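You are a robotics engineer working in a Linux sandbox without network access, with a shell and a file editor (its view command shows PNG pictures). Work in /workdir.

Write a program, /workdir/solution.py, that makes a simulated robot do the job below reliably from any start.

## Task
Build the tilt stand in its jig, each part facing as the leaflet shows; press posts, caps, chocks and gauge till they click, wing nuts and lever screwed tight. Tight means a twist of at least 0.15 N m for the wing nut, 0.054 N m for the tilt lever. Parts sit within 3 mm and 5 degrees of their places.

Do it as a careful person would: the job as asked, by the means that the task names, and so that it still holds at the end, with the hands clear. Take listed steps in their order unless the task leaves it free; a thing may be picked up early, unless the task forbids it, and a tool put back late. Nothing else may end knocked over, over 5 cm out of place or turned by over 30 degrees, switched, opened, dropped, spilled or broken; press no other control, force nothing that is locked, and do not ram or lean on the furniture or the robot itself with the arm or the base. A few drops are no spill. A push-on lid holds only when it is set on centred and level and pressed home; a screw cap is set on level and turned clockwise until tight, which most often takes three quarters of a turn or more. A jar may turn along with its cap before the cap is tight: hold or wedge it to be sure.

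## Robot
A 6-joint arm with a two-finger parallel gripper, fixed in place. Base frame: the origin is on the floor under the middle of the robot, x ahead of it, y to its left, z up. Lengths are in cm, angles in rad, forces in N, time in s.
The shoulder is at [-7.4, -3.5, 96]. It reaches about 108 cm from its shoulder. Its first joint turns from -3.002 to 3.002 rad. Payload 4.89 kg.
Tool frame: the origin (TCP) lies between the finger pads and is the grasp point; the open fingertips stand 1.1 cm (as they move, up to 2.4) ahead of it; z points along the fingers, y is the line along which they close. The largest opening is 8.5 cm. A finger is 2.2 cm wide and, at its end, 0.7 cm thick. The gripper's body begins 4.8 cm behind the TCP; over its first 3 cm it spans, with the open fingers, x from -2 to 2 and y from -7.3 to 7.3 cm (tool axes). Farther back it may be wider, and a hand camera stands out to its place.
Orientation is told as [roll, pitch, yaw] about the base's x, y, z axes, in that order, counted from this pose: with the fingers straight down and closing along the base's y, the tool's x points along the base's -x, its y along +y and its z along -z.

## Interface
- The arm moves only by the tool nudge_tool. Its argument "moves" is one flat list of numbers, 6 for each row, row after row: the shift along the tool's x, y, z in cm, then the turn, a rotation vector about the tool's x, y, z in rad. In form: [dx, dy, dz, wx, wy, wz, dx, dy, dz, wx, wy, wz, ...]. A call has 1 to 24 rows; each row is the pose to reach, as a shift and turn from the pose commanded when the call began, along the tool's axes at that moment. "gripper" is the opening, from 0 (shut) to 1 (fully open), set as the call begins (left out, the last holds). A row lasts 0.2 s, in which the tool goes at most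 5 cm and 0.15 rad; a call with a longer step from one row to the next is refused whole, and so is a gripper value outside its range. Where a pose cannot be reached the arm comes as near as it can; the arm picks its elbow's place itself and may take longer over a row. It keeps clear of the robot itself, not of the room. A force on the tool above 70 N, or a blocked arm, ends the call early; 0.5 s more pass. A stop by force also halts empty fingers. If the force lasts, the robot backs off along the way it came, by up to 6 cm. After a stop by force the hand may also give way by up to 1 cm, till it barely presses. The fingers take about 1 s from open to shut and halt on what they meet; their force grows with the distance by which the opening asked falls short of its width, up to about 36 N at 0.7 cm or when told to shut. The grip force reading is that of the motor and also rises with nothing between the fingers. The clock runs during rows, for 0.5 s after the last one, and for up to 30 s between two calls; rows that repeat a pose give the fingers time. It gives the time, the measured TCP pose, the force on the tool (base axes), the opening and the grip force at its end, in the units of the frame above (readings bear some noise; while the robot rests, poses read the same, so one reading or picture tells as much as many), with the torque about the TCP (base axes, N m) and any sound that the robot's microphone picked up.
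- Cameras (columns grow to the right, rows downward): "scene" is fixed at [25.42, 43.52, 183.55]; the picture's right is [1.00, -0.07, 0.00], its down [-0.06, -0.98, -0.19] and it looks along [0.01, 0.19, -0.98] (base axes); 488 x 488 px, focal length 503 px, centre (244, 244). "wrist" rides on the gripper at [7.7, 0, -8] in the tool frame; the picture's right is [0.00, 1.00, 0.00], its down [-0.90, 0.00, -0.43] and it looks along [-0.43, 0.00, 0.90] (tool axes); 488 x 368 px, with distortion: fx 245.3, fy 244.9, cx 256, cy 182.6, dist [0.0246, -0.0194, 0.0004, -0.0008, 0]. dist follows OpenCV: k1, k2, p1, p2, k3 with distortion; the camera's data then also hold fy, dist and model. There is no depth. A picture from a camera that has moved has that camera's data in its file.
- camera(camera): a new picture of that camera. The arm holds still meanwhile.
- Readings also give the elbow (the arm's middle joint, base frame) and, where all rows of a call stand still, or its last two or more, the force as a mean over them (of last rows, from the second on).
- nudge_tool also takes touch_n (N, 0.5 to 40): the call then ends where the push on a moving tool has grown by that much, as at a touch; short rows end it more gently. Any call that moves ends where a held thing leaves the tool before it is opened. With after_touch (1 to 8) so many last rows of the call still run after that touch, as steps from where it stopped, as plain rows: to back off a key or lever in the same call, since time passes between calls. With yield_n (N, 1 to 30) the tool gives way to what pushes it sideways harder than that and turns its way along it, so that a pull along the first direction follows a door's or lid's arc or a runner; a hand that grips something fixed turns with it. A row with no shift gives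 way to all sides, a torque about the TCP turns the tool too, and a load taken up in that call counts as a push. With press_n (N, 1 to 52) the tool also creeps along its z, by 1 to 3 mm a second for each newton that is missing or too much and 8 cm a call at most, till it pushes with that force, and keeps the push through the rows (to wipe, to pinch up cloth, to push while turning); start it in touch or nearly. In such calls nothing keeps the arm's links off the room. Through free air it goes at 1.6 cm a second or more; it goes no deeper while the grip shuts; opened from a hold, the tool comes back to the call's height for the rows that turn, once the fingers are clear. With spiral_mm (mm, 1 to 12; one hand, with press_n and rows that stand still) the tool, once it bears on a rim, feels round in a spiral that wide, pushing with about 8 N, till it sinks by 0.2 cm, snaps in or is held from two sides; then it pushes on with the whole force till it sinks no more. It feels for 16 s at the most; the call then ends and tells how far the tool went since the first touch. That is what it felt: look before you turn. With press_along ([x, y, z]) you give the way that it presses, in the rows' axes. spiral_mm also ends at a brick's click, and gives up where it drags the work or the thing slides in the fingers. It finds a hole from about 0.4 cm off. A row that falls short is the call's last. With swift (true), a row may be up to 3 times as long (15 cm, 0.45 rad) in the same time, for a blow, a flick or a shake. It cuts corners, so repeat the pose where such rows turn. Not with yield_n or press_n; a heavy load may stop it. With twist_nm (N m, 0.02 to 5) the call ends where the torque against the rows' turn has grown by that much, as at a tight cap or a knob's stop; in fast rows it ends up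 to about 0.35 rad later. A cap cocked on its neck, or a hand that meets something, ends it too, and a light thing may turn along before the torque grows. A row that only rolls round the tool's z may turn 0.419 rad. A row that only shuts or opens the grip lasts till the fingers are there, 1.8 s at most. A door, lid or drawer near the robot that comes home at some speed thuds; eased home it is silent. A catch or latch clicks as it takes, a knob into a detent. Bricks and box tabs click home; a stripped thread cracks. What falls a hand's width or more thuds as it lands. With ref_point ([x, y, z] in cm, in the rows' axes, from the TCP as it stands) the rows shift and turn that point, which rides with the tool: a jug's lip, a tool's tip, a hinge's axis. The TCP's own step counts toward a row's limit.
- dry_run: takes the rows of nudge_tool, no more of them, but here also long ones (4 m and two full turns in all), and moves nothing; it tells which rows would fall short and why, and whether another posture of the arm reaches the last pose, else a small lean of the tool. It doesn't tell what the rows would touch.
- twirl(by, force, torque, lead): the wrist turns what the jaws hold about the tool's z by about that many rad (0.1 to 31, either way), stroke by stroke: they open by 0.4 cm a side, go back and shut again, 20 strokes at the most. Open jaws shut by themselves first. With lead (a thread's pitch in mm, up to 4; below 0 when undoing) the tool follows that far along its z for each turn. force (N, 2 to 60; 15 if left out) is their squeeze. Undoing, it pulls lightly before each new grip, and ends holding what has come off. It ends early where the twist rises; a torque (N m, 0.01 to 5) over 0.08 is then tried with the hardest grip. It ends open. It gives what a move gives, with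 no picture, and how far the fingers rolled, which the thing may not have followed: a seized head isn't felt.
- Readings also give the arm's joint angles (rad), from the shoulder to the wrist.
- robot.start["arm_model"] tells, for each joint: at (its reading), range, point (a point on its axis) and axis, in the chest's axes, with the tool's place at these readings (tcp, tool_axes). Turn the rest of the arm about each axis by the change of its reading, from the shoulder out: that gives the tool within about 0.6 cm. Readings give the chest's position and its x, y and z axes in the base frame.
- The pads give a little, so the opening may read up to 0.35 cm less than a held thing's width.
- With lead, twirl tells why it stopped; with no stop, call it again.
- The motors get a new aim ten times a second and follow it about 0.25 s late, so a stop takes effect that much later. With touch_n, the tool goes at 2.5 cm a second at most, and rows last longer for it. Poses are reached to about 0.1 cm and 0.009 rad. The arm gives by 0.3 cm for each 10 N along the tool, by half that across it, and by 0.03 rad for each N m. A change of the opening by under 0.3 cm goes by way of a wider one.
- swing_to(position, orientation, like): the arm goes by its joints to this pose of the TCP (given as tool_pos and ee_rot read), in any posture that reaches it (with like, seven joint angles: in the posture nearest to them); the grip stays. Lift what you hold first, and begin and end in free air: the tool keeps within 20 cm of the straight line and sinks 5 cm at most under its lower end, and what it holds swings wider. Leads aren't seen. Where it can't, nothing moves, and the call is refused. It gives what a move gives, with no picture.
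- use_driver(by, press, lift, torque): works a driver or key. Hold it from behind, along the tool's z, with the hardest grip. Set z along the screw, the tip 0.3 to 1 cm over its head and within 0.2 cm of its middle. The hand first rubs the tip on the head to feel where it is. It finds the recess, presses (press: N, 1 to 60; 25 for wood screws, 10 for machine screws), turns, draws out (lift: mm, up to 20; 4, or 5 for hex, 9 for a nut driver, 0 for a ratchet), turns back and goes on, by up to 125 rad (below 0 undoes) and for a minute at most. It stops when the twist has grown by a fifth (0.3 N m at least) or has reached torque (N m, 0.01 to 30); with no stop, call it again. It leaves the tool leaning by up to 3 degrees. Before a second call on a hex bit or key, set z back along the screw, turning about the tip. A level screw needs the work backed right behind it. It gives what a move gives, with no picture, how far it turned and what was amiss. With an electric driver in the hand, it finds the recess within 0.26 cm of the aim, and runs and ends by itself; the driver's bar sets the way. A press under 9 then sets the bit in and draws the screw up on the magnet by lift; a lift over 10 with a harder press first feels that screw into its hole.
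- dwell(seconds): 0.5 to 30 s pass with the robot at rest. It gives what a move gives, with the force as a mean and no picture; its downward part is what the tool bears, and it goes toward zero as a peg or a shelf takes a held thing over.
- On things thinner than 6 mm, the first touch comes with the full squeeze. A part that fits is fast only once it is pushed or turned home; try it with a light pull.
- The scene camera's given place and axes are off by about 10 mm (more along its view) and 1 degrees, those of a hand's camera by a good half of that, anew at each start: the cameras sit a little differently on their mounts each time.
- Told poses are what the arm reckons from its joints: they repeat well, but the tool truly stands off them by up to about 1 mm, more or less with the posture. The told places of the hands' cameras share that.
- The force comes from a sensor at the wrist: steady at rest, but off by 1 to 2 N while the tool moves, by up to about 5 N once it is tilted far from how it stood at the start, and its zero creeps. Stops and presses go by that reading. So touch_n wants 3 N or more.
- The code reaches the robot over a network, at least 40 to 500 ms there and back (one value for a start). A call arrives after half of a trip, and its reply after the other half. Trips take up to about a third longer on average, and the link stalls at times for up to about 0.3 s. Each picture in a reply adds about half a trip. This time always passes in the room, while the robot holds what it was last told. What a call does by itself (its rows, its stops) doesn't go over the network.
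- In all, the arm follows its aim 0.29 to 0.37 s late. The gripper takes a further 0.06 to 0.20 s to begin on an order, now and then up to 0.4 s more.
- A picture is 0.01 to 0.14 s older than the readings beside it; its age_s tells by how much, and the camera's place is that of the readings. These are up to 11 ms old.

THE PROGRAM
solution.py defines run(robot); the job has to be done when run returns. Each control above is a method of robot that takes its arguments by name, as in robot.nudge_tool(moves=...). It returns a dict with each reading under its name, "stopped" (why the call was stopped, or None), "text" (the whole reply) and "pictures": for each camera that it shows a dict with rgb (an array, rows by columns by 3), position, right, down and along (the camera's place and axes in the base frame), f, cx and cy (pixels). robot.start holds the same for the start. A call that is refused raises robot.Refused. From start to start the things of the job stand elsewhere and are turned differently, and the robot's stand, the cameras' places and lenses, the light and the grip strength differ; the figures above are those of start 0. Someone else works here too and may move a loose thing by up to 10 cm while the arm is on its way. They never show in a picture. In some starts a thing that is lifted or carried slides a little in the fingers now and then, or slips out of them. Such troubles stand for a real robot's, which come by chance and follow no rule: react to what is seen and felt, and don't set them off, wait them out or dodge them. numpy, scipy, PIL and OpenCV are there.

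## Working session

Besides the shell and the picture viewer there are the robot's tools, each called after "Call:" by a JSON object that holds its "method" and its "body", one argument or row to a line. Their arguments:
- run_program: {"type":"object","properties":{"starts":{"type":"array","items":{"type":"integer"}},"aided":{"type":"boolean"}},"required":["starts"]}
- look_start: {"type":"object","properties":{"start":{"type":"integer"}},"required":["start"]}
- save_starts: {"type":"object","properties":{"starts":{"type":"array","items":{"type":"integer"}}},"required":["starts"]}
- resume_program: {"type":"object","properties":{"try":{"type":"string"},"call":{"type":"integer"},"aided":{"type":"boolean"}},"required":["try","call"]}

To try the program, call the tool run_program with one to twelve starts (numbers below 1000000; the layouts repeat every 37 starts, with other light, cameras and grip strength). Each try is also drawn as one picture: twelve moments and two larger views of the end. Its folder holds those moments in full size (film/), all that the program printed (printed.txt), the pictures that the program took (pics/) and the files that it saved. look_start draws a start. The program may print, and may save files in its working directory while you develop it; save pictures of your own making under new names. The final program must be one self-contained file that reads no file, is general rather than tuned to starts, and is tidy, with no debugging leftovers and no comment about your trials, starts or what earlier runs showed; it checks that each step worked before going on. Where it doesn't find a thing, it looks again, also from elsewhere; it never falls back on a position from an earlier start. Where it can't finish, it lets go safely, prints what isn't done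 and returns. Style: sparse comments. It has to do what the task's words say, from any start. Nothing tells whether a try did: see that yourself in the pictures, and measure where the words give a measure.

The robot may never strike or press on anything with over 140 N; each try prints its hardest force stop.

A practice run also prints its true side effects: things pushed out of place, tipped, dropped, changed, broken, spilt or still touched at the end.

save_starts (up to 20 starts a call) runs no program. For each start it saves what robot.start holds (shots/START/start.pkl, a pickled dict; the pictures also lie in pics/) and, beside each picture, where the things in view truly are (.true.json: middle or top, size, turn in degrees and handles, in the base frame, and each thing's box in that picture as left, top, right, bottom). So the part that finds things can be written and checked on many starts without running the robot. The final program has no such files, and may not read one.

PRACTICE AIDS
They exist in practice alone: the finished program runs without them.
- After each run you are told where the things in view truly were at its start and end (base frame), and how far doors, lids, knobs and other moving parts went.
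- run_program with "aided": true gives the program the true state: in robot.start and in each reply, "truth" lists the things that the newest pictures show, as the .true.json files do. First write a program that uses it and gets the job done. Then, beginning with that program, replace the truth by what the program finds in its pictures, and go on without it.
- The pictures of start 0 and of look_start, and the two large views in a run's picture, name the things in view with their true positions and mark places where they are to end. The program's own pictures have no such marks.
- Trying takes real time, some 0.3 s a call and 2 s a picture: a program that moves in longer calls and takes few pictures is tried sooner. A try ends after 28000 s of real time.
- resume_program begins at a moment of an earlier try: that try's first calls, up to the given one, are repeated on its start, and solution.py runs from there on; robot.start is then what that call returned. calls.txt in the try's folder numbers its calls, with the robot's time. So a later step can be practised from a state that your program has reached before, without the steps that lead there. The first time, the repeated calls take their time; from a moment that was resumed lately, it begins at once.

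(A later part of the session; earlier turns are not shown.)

View /workdir/tmp/ends.png

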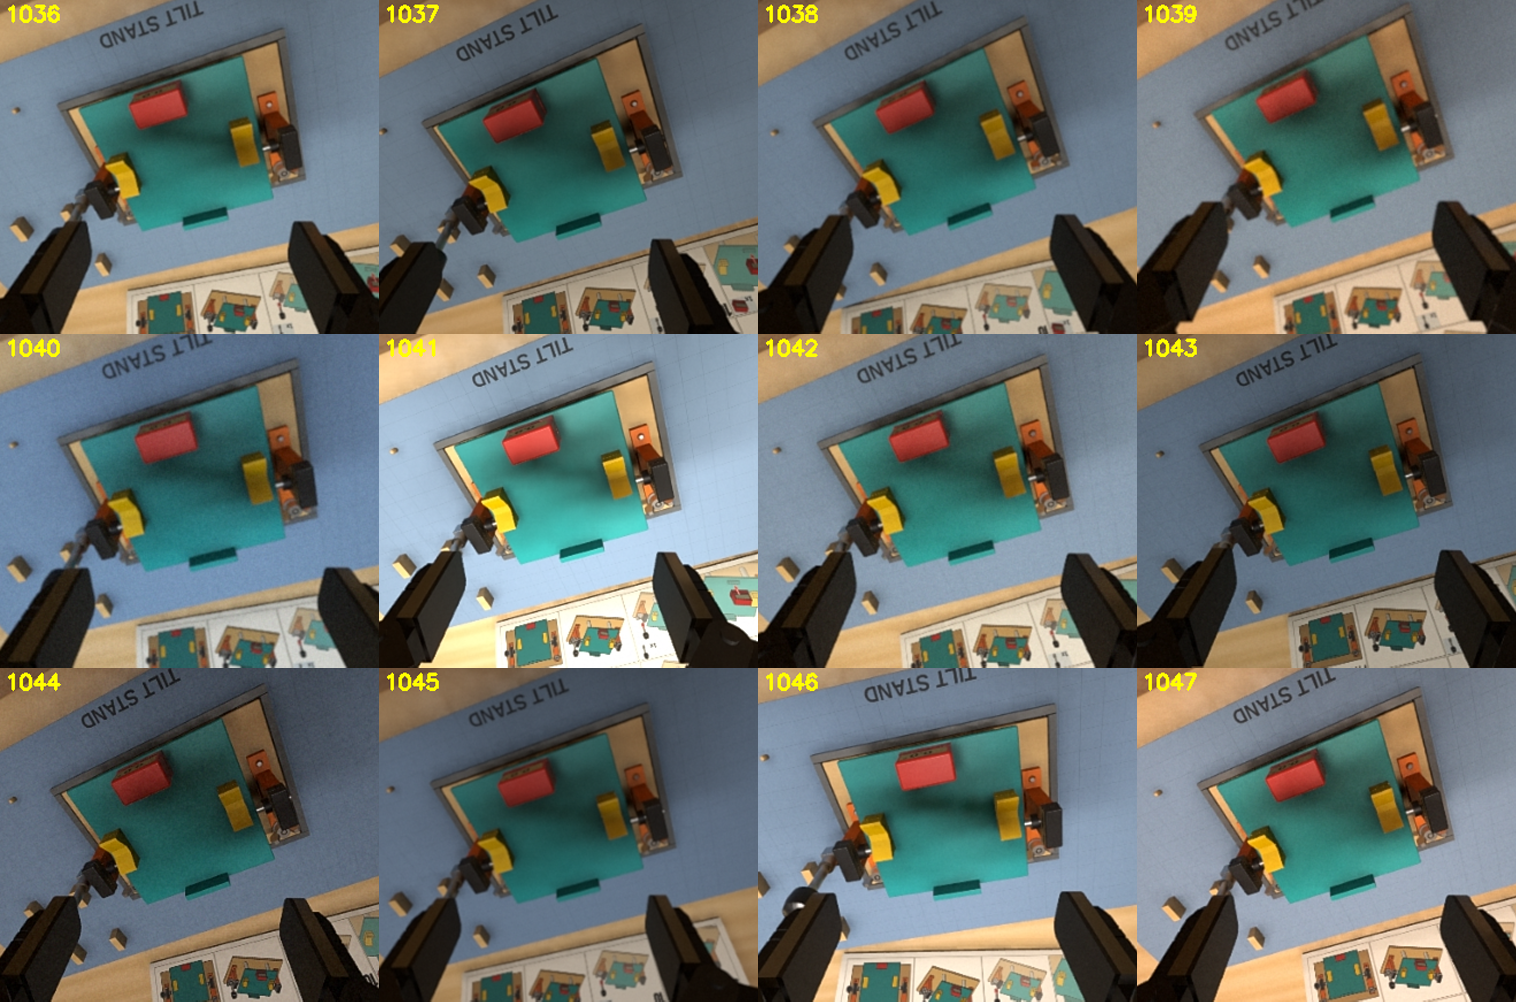

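Call:
{"method": "run_program", "body": {
  "starts": [1048,1049,1050,1051,1052,1053,1054,1055,1056,1057,1058,1059],
  "aided": false
}}

```text
start 1048: the program ran to its end; ended at 1028 s after 538 calls; force stops 0; side effects: none; picture: runs/044_start1048/film.png
truly, at the start (base frame, cm): bearing upright middle [56.1, 54.4, 78.9], turned -49.0 degrees; thick washer middle [42.2, 44.8, 76.8], turned -45.0 degrees; bearing upright middle [37.8, 55.1, 78.4], turned -141.0 degrees; thick washer middle [46.6, 49.1, 76.8], turned -45.0 degrees; tilt platform middle [88.9, 24.8, 78.0], turned -45.0 degrees; wing nut middle [55.1, 62.7, 76.7], turned 111.0 degrees; rest post middle [72.5, 15.9, 78.5], turned -45.0 degrees; wing nut middle [73.0, 52.0, 76.7], turned -64.0 degrees; rest post middle [76.0, 12.4, 78.5], turned -45.0 degrees; bearing cap middle [54.9, 68.6, 76.5], turned 127.0 degrees; wheel chock middle [65.0, 67.0, 74.8], turned -128.0 degrees; bearing cap middle [81.7, 40.8, 76.5], turned 151.0 degrees; wheel chock middle [35.4, 48.4, 76.6], turned -149.0 degrees; angle gauge middle [46.3, 59.6, 77.3], turned -171.0 degrees; tilt lever middle [85.6, 9.3, 79.2], turned 0.0 degrees
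truly, at the end (base frame, cm): bearing upright middle [62.5, 41.0, 79.8], turned -45.0 degrees; thick washer middle [77.5, 31.0, 77.6], turned -53.0 degrees; bearing upright middle [74.9, 28.4, 79.8], turned -45.0 degrees; thick washer middle [65.0, 43.5, 77.6], turned -45.0 degrees; tilt platform middle [67.0, 31.9, 82.5], turned -45.0 degrees; wing nut middle [77.4, 31.0, 78.7], turned 139.0 degrees; wing nut middle [65.0, 43.5, 78.7], turned -30.0 degrees; bearing cap middle [73.8, 27.3, 83.0], turned -45.0 degrees; wheel chock middle [69.8, 28.4, 83.5], turned 135.0 degrees; bearing cap middle [61.4, 39.8, 83.0], turned -45.0 degrees; wheel chock middle [62.4, 36.0, 83.5], turned 135.0 degrees; angle gauge middle [62.4, 28.5, 84.1], turned -45.0 degrees; tilt lever middle [75.1, 26.0, 85.8], turned -120.0 degrees; stand base middle [67.5, 33.6, 77.3], turned -45.0 degrees; blue project board middle [69.3, 35.3, 75.8], turned -45.0 degrees; tilt stand leaflet middle [91.4, 55.1, 87.3], turned -47.0 degrees
The tilt stand is built.
Clicks: 7. Twists: left wing nut 0.43 N m, right wing nut 0.44 N m, lever 0.27 N m

start 1049: the program ran to its end; ended at 1060 s after 598 calls; force stops 0; side effects: none; picture: runs/044_start1049/film.png
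truly, at the start (base frame, cm): bearing upright middle [14.5, 54.2, 78.9], turned 20.0 degrees; thick washer middle [8.2, 51.5, 76.8], turned 0.0 degrees; bearing upright middle [-6.0, 49.7, 77.1], turned 119.0 degrees; thick washer middle [8.2, 57.7, 76.8], turned 0.0 degrees; tilt platform middle [55.3, 70.4, 78.0], turned 0.0 degrees; wing nut middle [13.6, 45.8, 74.9], turned -66.0 degrees; rest post middle [50.0, 52.5, 78.5], turned 0.0 degrees; wing nut middle [2.3, 61.9, 76.7], turned 44.0 degrees; rest post middle [55.0, 52.5, 78.5], turned 0.0 degrees; bearing cap middle [22.0, 75.2, 76.5], turned -23.0 degrees; wheel chock middle [-3.6, 65.9, 74.8], turned 176.0 degrees; bearing cap middle [14.2, 62.8, 76.5], turned 164.0 degrees; wheel chock middle [38.7, 74.3, 76.6], turned 82.0 degrees; angle gauge middle [10.7, 73.5, 77.3], turned -149.0 degrees; tilt lever middle [48.9, 60.8, 79.2], turned 75.0 degrees; stand base middle [34.0, 61.5, 77.3], turned 0.0 degrees
truly, at the end (base frame, cm): bearing upright middle [25.2, 63.1, 79.8], turned 0.0 degrees; thick washer middle [42.8, 66.7, 77.6], turned 53.0 degrees; bearing upright middle [42.8, 63.1, 79.8], turned 0.0 degrees; thick washer middle [25.2, 66.7, 77.6], turned -23.0 degrees; tilt platform middle [34.7, 59.9, 82.5], turned 0.0 degrees; wing nut middle [42.8, 66.7, 78.7], turned 179.0 degrees; wing nut middle [25.2, 66.7, 78.7], turned 12.0 degrees; bearing cap middle [42.8, 61.5, 83.0], turned -180.0 degrees; wheel chock middle [39.2, 59.5, 83.5], turned 180.0 degrees; bearing cap middle [25.2, 61.5, 83.0], turned 179.0 degrees; wheel chock middle [28.6, 59.5, 83.5], turned 0.0 degrees; angle gauge middle [33.9, 54.3, 84.1], turned -1.0 degrees; tilt lever middle [44.6, 61.4, 85.8], turned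 143.0 degrees; stand base middle [34.0, 61.5, 77.3], turned 0.0 degrees; blue project board middle [34.0, 64.0, 75.8], turned 0.0 degrees; tilt stand leaflet middle [33.0, 93.4, 87.3], turned -6.0 degrees
The tilt stand is built.
Clicks: 7. Twists: left wing nut 0.41 N m, right wing nut 0.41 N m, lever 0.34 N m

start 1050: the program ran to its end; ended at 1060 s after 605 calls; force stops 0; side effects: none; picture: runs/044_start1050/film.png
truly, at the start (base frame, cm): bearing upright middle [14.2, 88.1, 78.9], turned 6.0 degrees; thick washer middle [13.2, 61.5, 76.8], turned 0.0 degrees; bearing upright middle [6.3, 75.1, 78.9], turned 77.0 degrees; thick washer middle [13.2, 67.7, 76.8], turned 0.0 degrees; tilt platform middle [60.3, 80.4, 78.0], turned 0.0 degrees; wing nut middle [2.5, 81.1, 74.9], turned 26.0 degrees; rest post middle [55.0, 62.5, 78.5], turned 0.0 degrees; wing nut middle [30.4, 56.4, 74.9], turned -10.0 degrees; rest post middle [60.0, 62.5, 78.5], turned 0.0 degrees; bearing cap middle [26.6, 56.7, 75.7], turned -177.0 degrees; wheel chock middle [24.6, 78.2, 76.6], turned 106.0 degrees; bearing cap middle [15.8, 80.6, 76.5], turned -112.0 degrees; wheel chock middle [30.6, 84.5, 76.6], turned 20.0 degrees; angle gauge middle [0.5, 60.6, 75.5], turned 64.0 degrees; tilt lever middle [45.4, 86.2, 79.2], turned -88.0 degrees; stand base middle [39.0, 71.5, 77.3], turned 0.0 degrees
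truly, at the end (base frame, cm): bearing upright middle [30.2, 73.0, 79.8], turned 0.0 degrees; thick washer middle [47.8, 76.6, 77.6], turned 97.0 degrees; bearing upright middle [47.8, 73.0, 79.8], turned 0.0 degrees; thick washer middle [30.2, 76.7, 77.6], turned -8.0 degrees; tilt platform middle [39.7, 69.8, 82.5], turned 0.0 degrees; wing nut middle [47.8, 76.6, 78.7], turned 1.0 degrees; wing nut middle [30.2, 76.7, 78.7], turned 12.0 degrees; bearing cap middle [47.8, 71.4, 83.0], turned 179.0 degrees; wheel chock middle [33.6, 69.5, 83.5], turned 180.0 degrees; bearing cap middle [30.2, 71.4, 83.0], turned -179.0 degrees; wheel chock middle [44.2, 69.4, 83.5], turned 0.0 degrees; angle gauge middle [38.9, 64.2, 84.1], turned 0.0 degrees; tilt lever middle [49.7, 71.4, 85.8], turned 112.0 degrees; stand base middle [39.0, 71.4, 77.3], turned 0.0 degrees; blue project board middle [39.0, 74.0, 75.8], turned 0.0 degrees; tilt stand leaflet middle [40.6, 104.9, 87.3], turned 7.0 degrees
The tilt stand is built.
Clicks: 7. Twists: left wing nut 0.41 N m, right wing nut 0.41 N m, lever 0.29 N m

start 1051: the program ran to its end; ended at 1100 s after 591 calls; force stops 0; side effects: none; picture: runs/044_start1051/film.png
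truly, at the start (base frame, cm): bearing upright middle [44.7, 60.1, 74.8], turned 127.0 degrees; thick washer middle [49.3, 44.8, 76.8], turned -45.0 degrees; bearing upright middle [60.2, 32.6, 78.9], turned 46.0 degrees; thick washer middle [53.7, 49.1, 76.8], turned -45.0 degrees; tilt platform middle [96.0, 24.8, 78.0], turned -45.0 degrees; wing nut middle [40.0, 51.1, 74.7], turned -134.0 degrees; rest post middle [79.5, 15.9, 78.5], turned -45.0 degrees; wing nut middle [64.8, 65.7, 76.7], turned 84.0 degrees; rest post middle [83.1, 12.4, 78.5], turned -45.0 degrees; bearing cap middle [62.0, 59.9, 76.5], turned 82.0 degrees; wheel chock middle [91.0, 39.7, 76.6], turned -131.0 degrees; bearing cap middle [72.8, 66.9, 74.7], turned -17.0 degrees; wheel chock middle [67.1, 49.6, 76.6], turned 161.0 degrees; angle gauge middle [81.9, 46.1, 77.3], turned 86.0 degrees; tilt lever middle [93.3, 7.8, 79.2], turned 141.0 degrees; stand base middle [74.6, 33.6, 77.3], turned -45.0 degrees
truly, at the end (base frame, cm): bearing upright middle [81.9, 28.5, 79.8], turned -46.0 degrees; thick washer middle [84.5, 31.0, 77.6], turned -7.0 degrees; bearing upright middle [69.5, 41.0, 79.8], turned -45.0 degrees; thick washer middle [72.1, 43.5, 77.6], turned -75.0 degrees; tilt platform middle [74.0, 31.9, 82.5], turned -45.0 degrees; wing nut middle [84.5, 31.0, 78.7], turned -60.0 degrees; wing nut middle [72.1, 43.5, 78.7], turned -26.0 degrees; bearing cap middle [68.4, 39.8, 83.0], turned 135.0 degrees; wheel chock middle [76.9, 28.4, 83.5], turned 135.0 degrees; bearing cap middle [80.8, 27.3, 83.0], turned 134.0 degrees; wheel chock middle [69.4, 36.0, 83.5], turned 135.0 degrees; angle gauge middle [69.4, 28.6, 84.1], turned -45.0 degrees; tilt lever middle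 [82.1, 26.0, 85.8], turned 20.0 degrees; stand base middle [74.6, 33.6, 77.3], turned -45.0 degrees; blue project board middle [76.4, 35.3, 75.8], turned -45.0 degrees; tilt stand leaflet middle [97.5, 56.1, 87.3], turned -41.0 degrees
The tilt stand is built.
Clicks: 7. Twists: left wing nut 0.40 N m, right wing nut 0.41 N m, lever 0.26 N m

start 1052: the program ran to its end; ended at 899 s after 524 calls; force stops 0; side effects: none; picture: runs/044_start1052/film.png
truly, at the start (base frame, cm): bearing upright middle [36.4, 43.2, 78.0], turned 38.0 degrees; thick washer middle [45.7, 34.2, 76.8], turned -45.0 degrees; bearing upright middle [53.3, 45.5, 78.9], turned -139.0 degrees; thick washer middle [50.1, 38.5, 76.8], turned -45.0 degrees; tilt platform middle [92.5, 7.7, 77.8], turned 141.0 degrees; wing nut middle [74.0, 35.6, 76.7], turned 126.0 degrees; rest post middle [76.0, 5.3, 78.5], turned -45.0 degrees; wing nut middle [54.4, 57.1, 74.9], turned 86.0 degrees; rest post middle [79.5, 1.8, 78.5], turned -45.0 degrees; bearing cap middle [77.4, 38.4, 76.5], turned 72.0 degrees; wheel chock middle [62.9, 12.6, 76.6], turned -50.0 degrees; bearing cap middle [60.0, 39.2, 76.5], turned -121.0 degrees; wheel chock middle [58.8, 51.0, 76.6], turned -147.0 degrees; angle gauge middle [50.9, 24.7, 77.3], turned 177.0 degrees; tilt lever middle [85.1, 25.6, 79.2], turned -10.0 degrees; stand base middle [71.1, 23.0, 77.3], turned -45.0 degrees
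truly, at the end (base frame, cm): bearing upright middle [78.5, 17.9, 79.8], turned -45.0 degrees; thick washer middle [81.0, 20.4, 77.6], turned 6.0 degrees; bearing upright middle [66.0, 30.3, 79.8], turned -45.0 degrees; thick washer middle [68.6, 32.9, 77.6], turned 51.0 degrees; tilt platform middle [70.5, 21.3, 82.5], turned -45.0 degrees; wing nut middle [68.6, 32.9, 78.7], turned -40.0 degrees; wing nut middle [81.0, 20.4, 78.7], turned 130.0 degrees; bearing cap middle [77.3, 16.7, 83.0], turned 135.0 degrees; wheel chock middle [66.0, 25.3, 83.5], turned -46.0 degrees; bearing cap middle [64.9, 29.2, 83.0], turned -46.0 degrees; wheel chock middle [73.4, 17.8, 83.5], turned -46.0 degrees; angle gauge middle [66.0, 17.9, 84.1], turned -46.0 degrees; tilt lever middle [78.7, 15.4, 85.8], turned 121.0 degrees; stand base middle [71.1, 23.0, 77.3], turned -45.0 degrees; blue project board middle [72.8, 24.7, 75.8], turned -45.0 degrees; tilt stand leaflet middle [89.0, 50.1, 87.3], turned -42.0 degrees
The tilt stand is built.
Clicks: 7. Twists: left wing nut 0.45 N m, right wing nut 0.43 N m, lever 0.42 N m

start 1053: the program ran to its end; ended at 882 s after 550 calls; force stops 0; side effects: none; picture: runs/044_start1053/film.png
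truly, at the start (base frame, cm): bearing upright middle [54.4, 59.2, 78.9], turned -23.0 degrees; thick washer middle [42.2, 44.8, 76.8], turned -45.0 degrees; bearing upright middle [45.5, 65.1, 77.1], turned 105.0 degrees; thick washer middle [46.6, 49.1, 76.8], turned -45.0 degrees; tilt platform middle [89.7, 22.8, 78.0], turned -38.0 degrees; wing nut middle [53.1, 33.0, 76.7], turned -125.0 degrees; rest post middle [72.5, 15.9, 78.5], turned -45.0 degrees; wing nut middle [60.7, 23.3, 76.7], turned -9.0 degrees; rest post middle [76.0, 12.4, 78.5], turned -45.0 degrees; bearing cap middle [38.0, 57.5, 74.7], turned 66.0 degrees; wheel chock middle [54.4, 67.9, 76.6], turned -79.0 degrees; bearing cap middle [71.2, 49.3, 76.5], turned 150.0 degrees; wheel chock middle [55.4, 45.5, 76.6], turned 4.0 degrees; angle gauge middle [46.9, 35.7, 77.3], turned -58.0 degrees; tilt lever middle [75.2, 21.8, 79.2], turned 2.0 degrees
truly, at the end (base frame, cm): bearing upright middle [62.4, 41.0, 79.8], turned -45.0 degrees; thick washer middle [77.3, 31.0, 77.6], turned -16.0 degrees; bearing upright middle [74.8, 28.5, 79.8], turned -46.0 degrees; thick washer middle [65.0, 43.5, 77.6], turned -15.0 degrees; tilt platform middle [66.9, 31.9, 82.5], turned -45.0 degrees; wing nut middle [65.0, 43.5, 78.7], turned 150.0 degrees; wing nut middle [77.4, 31.0, 78.7], turned -44.0 degrees; bearing cap middle [73.7, 27.4, 83.0], turned 135.0 degrees; wheel chock middle [69.8, 28.4, 83.5], turned 135.0 degrees; bearing cap middle [61.3, 39.9, 83.0], turned 135.0 degrees; wheel chock middle [62.4, 35.9, 83.5], turned -46.0 degrees; angle gauge middle [62.4, 28.5, 84.1], turned -46.0 degrees; tilt lever middle [75.0, 25.9, 85.8], turned 138.0 degrees; stand base middle [67.5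, 33.6, 77.3], turned -45.0 degrees; blue project board middle [69.3, 35.4, 75.8], turned -45.0 degrees; tilt stand leaflet middle [90.6, 55.1, 87.3], turned -47.0 degrees
The tilt stand is built.
Clicks: 7. Twists: left wing nut 0.42 N m, right wing nut 0.45 N m, lever 0.48 N m

start 1054: the program ran to its end; ended at 1250 s after 631 calls; force stops 0; side effects: none; picture: runs/044_start1054/film.png
truly, at the start (base frame, cm): bearing upright middle [0.9, 71.1, 78.9], turned 74.0 degrees; thick washer middle [8.2, 61.5, 76.8], turned 0.0 degrees; bearing upright middle [45.8, 58.1, 78.9], turned -91.0 degrees; thick washer middle [8.2, 67.7, 76.8], turned 0.0 degrees; tilt platform middle [55.3, 80.4, 78.0], turned 0.0 degrees; wing nut middle [-5.7, 63.2, 74.9], turned 106.0 degrees; rest post middle [50.0, 62.5, 78.5], turned 0.0 degrees; wing nut middle [0.6, 82.3, 76.7], turned 35.0 degrees; rest post middle [55.0, 62.5, 78.5], turned 0.0 degrees; bearing cap middle [14.5, 86.7, 76.5], turned 167.0 degrees; wheel chock middle [47.0, 69.6, 76.6], turned -7.0 degrees; bearing cap middle [22.2, 86.2, 76.5], turned -4.0 degrees; wheel chock middle [14.8, 72.7, 76.6], turned 79.0 degrees; angle gauge middle [30.5, 87.5, 77.3], turned 160.0 degrees; tilt lever middle [71.5, 64.4, 75.0], turned -98.0 degrees
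truly, at the end (base frame, cm): bearing upright middle [25.2, 73.1, 79.8], turned 0.0 degrees; thick washer middle [42.9, 76.7, 77.6], turned 23.0 degrees; bearing upright middle [42.8, 73.1, 79.8], turned 0.0 degrees; thick washer middle [25.2, 76.8, 77.6], turned -91.0 degrees; tilt platform middle [34.8, 69.9, 82.5], turned 0.0 degrees; wing nut middle [42.8, 76.7, 78.7], turned -177.0 degrees; rest post middle [29.5, 66.3, 79.4], turned -12.0 degrees; wing nut middle [25.2, 76.7, 78.7], turned 15.0 degrees; rest post middle [38.5, 66.3, 79.4], turned -46.0 degrees; bearing cap middle [42.8, 71.5, 83.0], turned 0.0 degrees; wheel chock middle [28.7, 69.5, 83.5], turned 180.0 degrees; bearing cap middle [25.2, 71.5, 83.0], turned 0.0 degrees; wheel chock middle [39.3, 69.5, 83.5], turned 180.0 degrees; angle gauge middle [34.0, 64.3, 84.1], turned -1.0 degrees; tilt lever middle [44.8, 71.5, 85.8], turned -171.0 degrees; stand base middle [34.0, 71.5, 77.3], turned 0.0 degrees
The tilt stand is built.
Clicks: 7. Twists: left wing nut 0.40 N m, right wing nut 0.43 N m, lever 0.24 N m

start 1055: the program ran to its end; ended at 926 s after 564 calls; force stops 0; side effects: none; picture: runs/044_start1055/film.png
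truly, at the start (base frame, cm): bearing upright middle [56.9, 73.7, 78.9], turned 96.0 degrees; thick washer middle [42.2, 51.8, 76.8], turned -45.0 degrees; bearing upright middle [59.1, 60.5, 78.9], turned -114.0 degrees; thick washer middle [46.6, 56.2, 76.8], turned -45.0 degrees; tilt platform middle [88.9, 31.9, 78.0], turned -45.0 degrees; wing nut middle [50.3, 42.8, 76.7], turned 119.0 degrees; rest post middle [72.5, 23.0, 78.5], turned -45.0 degrees; wing nut middle [39.2, 47.0, 74.9], turned 149.0 degrees; rest post middle [76.0, 19.4, 78.5], turned -45.0 degrees; bearing cap middle [64.8, 71.3, 75.7], turned 135.0 degrees; wheel chock middle [37.6, 63.9, 74.8], turned -12.0 degrees; bearing cap middle [57.6, 52.0, 76.5], turned 39.0 degrees; wheel chock middle [46.5, 67.1, 76.6], turned -56.0 degrees; angle gauge middle [66.8, 57.3, 77.3], turned -116.0 degrees; tilt lever middle [81.7, 6.2, 77.4], turned -70.0 degrees
truly, at the end (base frame, cm): bearing upright middle [74.9, 35.6, 79.8], turned -45.0 degrees; thick washer middle [77.4, 38.2, 77.6], turned -47.0 degrees; bearing upright middle [62.4, 48.1, 79.8], turned -45.0 degrees; thick washer middle [65.0, 50.6, 77.6], turned 113.0 degrees; tilt platform middle [66.9, 39.0, 82.5], turned -45.0 degrees; wing nut middle [65.0, 50.6, 78.7], turned -26.0 degrees; wing nut middle [77.4, 38.2, 78.7], turned 146.0 degrees; bearing cap middle [73.8, 34.5, 83.0], turned -45.0 degrees; wheel chock middle [69.8, 35.6, 83.5], turned 135.0 degrees; bearing cap middle [61.3, 46.9, 83.0], turned -45.0 degrees; wheel chock middle [62.3, 43.1, 83.5], turned 135.0 degrees; angle gauge middle [62.4, 35.7, 84.1], turned -46.0 degrees; tilt lever middle [75.0, 33.2, 85.8], turned 54.0 degrees; stand base middle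 [67.5, 40.7, 77.3], turned -45.0 degrees; blue project board middle [69.3, 42.4, 75.8], turned -45.0 degrees; tilt stand leaflet middle [94.4, 56.8, 87.3], turned -48.0 degrees
The tilt stand is built.
Clicks: 7. Twists: left wing nut 0.49 N m, right wing nut 0.44 N m, lever 0.40 N m

start 1056: the program ran to its end; ended at 1049 s after 561 calls; force stops 0; side effects: none; picture: runs/044_start1056/film.png
truly, at the start (base frame, cm): bearing upright middle [63.7, 37.5, 78.9], turned -45.0 degrees; thick washer middle [52.8, 41.2, 76.8], turned -45.0 degrees; bearing upright middle [65.8, 48.5, 78.9], turned -76.0 degrees; thick washer middle [57.2, 45.6, 76.8], turned -45.0 degrees; tilt platform middle [99.5, 21.3, 78.0], turned -45.0 degrees; wing nut middle [65.9, 63.5, 76.7], turned 119.0 degrees; rest post middle [83.1, 12.4, 78.5], turned -45.0 degrees; wing nut middle [56.9, 62.4, 74.9], turned 120.0 degrees; rest post middle [86.6, 8.8, 78.5], turned -45.0 degrees; bearing cap middle [44.8, 52.0, 74.7], turned -95.0 degrees; wheel chock middle [71.8, 53.0, 76.6], turned -102.0 degrees; bearing cap middle [72.7, 63.4, 75.7], turned -74.0 degrees; wheel chock middle [71.0, 44.0, 76.6], turned -128.0 degrees; angle gauge middle [58.5, 52.9, 77.3], turned -99.0 degrees; tilt lever middle [101.3, 2.9, 77.4], turned 90.0 degrees; stand base middle [78.1, 30.1, 77.3], turned -45.0 degrees
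truly, at the end (base frame, cm): bearing upright middle [73.1, 37.4, 79.8], turned -45.0 degrees; thick washer middle [88.1, 27.5, 77.6], turned -145.0 degrees; bearing upright middle [85.5, 24.9, 79.8], turned -45.0 degrees; thick washer middle [75.7, 40.0, 77.6], turned 128.0 degrees; tilt platform middle [77.6, 28.4, 82.5], turned -45.0 degrees; wing nut middle [75.6, 40.0, 78.7], turned 147.0 degrees; wing nut middle [88.0, 27.5, 78.7], turned -45.0 degrees; bearing cap middle [72.0, 36.3, 83.0], turned -45.0 degrees; wheel chock middle [80.4, 24.9, 83.5], turned -46.0 degrees; bearing cap middle [84.4, 23.8, 83.0], turned -45.0 degrees; wheel chock middle [73.0, 32.4, 83.5], turned 135.0 degrees; angle gauge middle [73.0, 25.0, 84.1], turned -45.0 degrees; tilt lever middle [85.7, 22.4, 85.8], turned 23.0 degrees; stand base middle [78.1, 30.1, 77.3], turned -45.0 degrees; blue project board middle [79.9, 31.8, 75.8], turned -45.0 degrees; tilt stand leaflet middle [103.3, 50.8, 87.3], turned -46.0 degrees
The tilt stand is built.
Clicks: 7. Twists: left wing nut 0.41 N m, right wing nut 0.44 N m, lever 0.28 N m

start 1057: the program ran to its end; ended at 1068 s after 587 calls; force stops 0; side effects: none; picture: runs/044_start1057/film.png
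truly, at the start (base frame, cm): bearing upright middle [42.3, 52.0, 77.1], turned 15.0 degrees; thick washer middle [52.8, 41.2, 76.8], turned -45.0 degrees; bearing upright middle [64.5, 21.0, 77.1], turned -133.0 degrees; thick washer middle [57.2, 45.6, 76.8], turned -45.0 degrees; tilt platform middle [99.5, 21.3, 78.0], turned -45.0 degrees; wing nut middle [52.8, 34.6, 74.9], turned 152.0 degrees; rest post middle [83.1, 12.4, 78.5], turned -45.0 degrees; wing nut middle [69.9, 41.6, 76.7], turned -74.0 degrees; rest post middle [86.6, 8.8, 78.5], turned -45.0 degrees; bearing cap middle [51.9, 59.1, 74.7], turned -53.0 degrees; wheel chock middle [63.4, 59.4, 76.6], turned -137.0 degrees; bearing cap middle [83.3, 49.1, 76.5], turned 53.0 degrees; wheel chock middle [62.0, 44.3, 76.6], turned -173.0 degrees; angle gauge middle [87.7, 43.4, 77.3], turned 17.0 degrees; tilt lever middle [98.2, 0.6, 77.4], turned 84.0 degrees
truly, at the end (base frame, cm): bearing upright middle [85.5, 24.9, 79.8], turned -45.0 degrees; thick washer middle [88.1, 27.5, 77.6], turned -172.0 degrees; bearing upright middle [73.1, 37.4, 79.8], turned -45.0 degrees; thick washer middle [75.7, 40.0, 77.6], turned 7.0 degrees; tilt platform middle [77.6, 28.4, 82.5], turned -45.0 degrees; wing nut middle [88.0, 27.5, 78.7], turned 135.0 degrees; wing nut middle [75.6, 40.0, 78.7], turned 143.0 degrees; bearing cap middle [84.4, 23.8, 83.0], turned -45.0 degrees; wheel chock middle [80.4, 24.9, 83.5], turned -45.0 degrees; bearing cap middle [71.9, 36.3, 83.0], turned 134.0 degrees; wheel chock middle [73.0, 32.4, 83.5], turned 135.0 degrees; angle gauge middle [73.0, 25.0, 84.1], turned -45.0 degrees; tilt lever middle [85.7, 22.5, 85.8], turned 94.0 degrees; stand base middle [78.1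, 30.1, 77.3], turned -45.0 degrees; blue project board middle [79.9, 31.8, 75.8], turned -45.0 degrees; tilt stand leaflet middle [97.9, 58.0, 87.3], turned -55.0 degrees
The tilt stand is built.
Clicks: 7. Twists: left wing nut 0.40 N m, right wing nut 0.45 N m, lever 0.51 N m

start 1058: the program ran to its end; ended at 889 s after 513 calls; force stops 0; side effects: none; picture: runs/044_start1058/film.png
truly, at the start (base frame, cm): bearing upright middle [35.7, 41.8, 78.9], turned 18.0 degrees; thick washer middle [42.2, 37.7, 76.8], turned -45.0 degrees; bearing upright middle [49.6, 37.5, 78.9], turned -45.0 degrees; thick washer middle [46.6, 42.1, 76.8], turned -45.0 degrees; tilt platform middle [88.9, 17.7, 78.0], turned -45.0 degrees; wing nut middle [69.4, 46.3, 76.7], turned 127.0 degrees; rest post middle [72.5, 8.8, 78.5], turned -45.0 degrees; wing nut middle [51.5, 26.0, 76.7], turned -128.0 degrees; rest post middle [76.0, 5.3, 78.5], turned -45.0 degrees; bearing cap middle [64.0, 13.1, 76.5], turned -162.0 degrees; wheel chock middle [69.2, 39.7, 76.6], turned 134.0 degrees; bearing cap middle [54.4, 58.8, 76.5], turned -77.0 degrees; wheel chock middle [46.7, 51.3, 76.6], turned 78.0 degrees; angle gauge middle [60.7, 56.3, 77.3], turned -4.0 degrees; tilt lever middle [83.4, 6.3, 79.2], turned -114.0 degrees; stand base middle [67.5, 26.5, 77.3], turned -45.0 degrees
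truly, at the end (base frame, cm): bearing upright middle [74.9, 21.4, 79.8], turned -45.0 degrees; thick washer middle [77.5, 23.9, 77.6], turned -10.0 degrees; bearing upright middle [62.5, 33.9, 79.8], turned -45.0 degrees; thick washer middle [65.1, 36.4, 77.6], turned 7.0 degrees; tilt platform middle [67.0, 24.8, 82.5], turned -45.0 degrees; wing nut middle [65.0, 36.4, 78.7], turned 147.0 degrees; wing nut middle [77.4, 23.9, 78.7], turned 134.0 degrees; rest post middle [67.0, 19.6, 79.4], turned -80.0 degrees; bearing cap middle [61.4, 32.7, 83.0], turned -45.0 degrees; wheel chock middle [62.5, 28.8, 83.5], turned 135.0 degrees; bearing cap middle [73.8, 20.2, 83.0], turned 134.0 degrees; wheel chock middle [69.9, 21.3, 83.5], turned 134.0 degrees; angle gauge middle [62.5, 21.4, 84.1], turned -45.0 degrees; tilt lever middle [75.1, 18.8, 85.8], turned 13.0 degrees; stand base middle [67.5, 26.5, 77.3], turned -45.0 degrees; blue project board middle [69.3, 28.3, 75.8], turned -45.0 degrees
The tilt stand is built.
Clicks: 7. Twists: left wing nut 0.43 N m, right wing nut 0.43 N m, lever 0.28 N m

start 1059: the program ran to its end; ended at 965 s after 559 calls; force stops 0; side effects: none; picture: runs/044_start1059/film.png
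truly, at the start (base frame, cm): bearing upright middle [42.8, 53.0, 78.9], turned -130.0 degrees; thick washer middle [8.2, 56.5, 76.8], turned 0.0 degrees; bearing upright middle [8.0, 70.8, 78.9], turned 12.0 degrees; thick washer middle [8.2, 62.7, 76.8], turned 0.0 degrees; tilt platform middle [55.3, 75.4, 78.0], turned 0.0 degrees; wing nut middle [19.5, 60.6, 76.7], turned -118.0 degrees; rest post middle [50.0, 57.5, 78.5], turned 0.0 degrees; wing nut middle [7.9, 86.7, 74.9], turned -111.0 degrees; rest post middle [55.0, 57.5, 78.5], turned 0.0 degrees; bearing cap middle [18.9, 79.7, 76.5], turned -33.0 degrees; wheel chock middle [24.6, 84.0, 76.6], turned 102.0 degrees; bearing cap middle [12.9, 62.6, 76.5], turned 108.0 degrees; wheel chock middle [31.8, 78.5, 76.6], turned -152.0 degrees; angle gauge middle [-5.1, 67.9, 75.9], turned -141.0 degrees; tilt lever middle [71.7, 58.6, 77.4], turned 77.0 degrees
truly, at the end (base frame, cm): bearing upright middle [42.8, 68.1, 79.8], turned 0.0 degrees; thick washer middle [42.9, 71.7, 77.6], turned -121.0 degrees; bearing upright middle [25.2, 68.2, 79.8], turned 0.0 degrees; thick washer middle [25.2, 71.8, 77.6], turned -90.0 degrees; tilt platform middle [34.8, 64.9, 82.5], turned -1.0 degrees; wing nut middle [25.2, 71.7, 78.7], turned 10.0 degrees; wing nut middle [42.8, 71.7, 78.7], turned 175.0 degrees; bearing cap middle [25.2, 66.6, 83.0], turned -1.0 degrees; wheel chock middle [39.3, 64.5, 83.5], turned 0.0 degrees; bearing cap middle [42.8, 66.5, 83.0], turned 180.0 degrees; wheel chock middle [28.7, 64.6, 83.5], turned 180.0 degrees; angle gauge middle [33.9, 59.3, 84.1], turned -1.0 degrees; tilt lever middle [44.7, 66.4, 85.8], turned -20.0 degrees; stand base middle [34.0, 66.5, 77.3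], turned 0.0 degrees; blue project board middle [34.0, 69.0, 75.8], turned 0.0 degrees; tilt stand leaflet middle [45.0, 96.5, 87.3], turned 0.0 degrees
The tilt stand is built.
Clicks: 7. Twists: left wing nut 0.41 N m, right wing nut 0.47 N m, lever 0.49 N m
```

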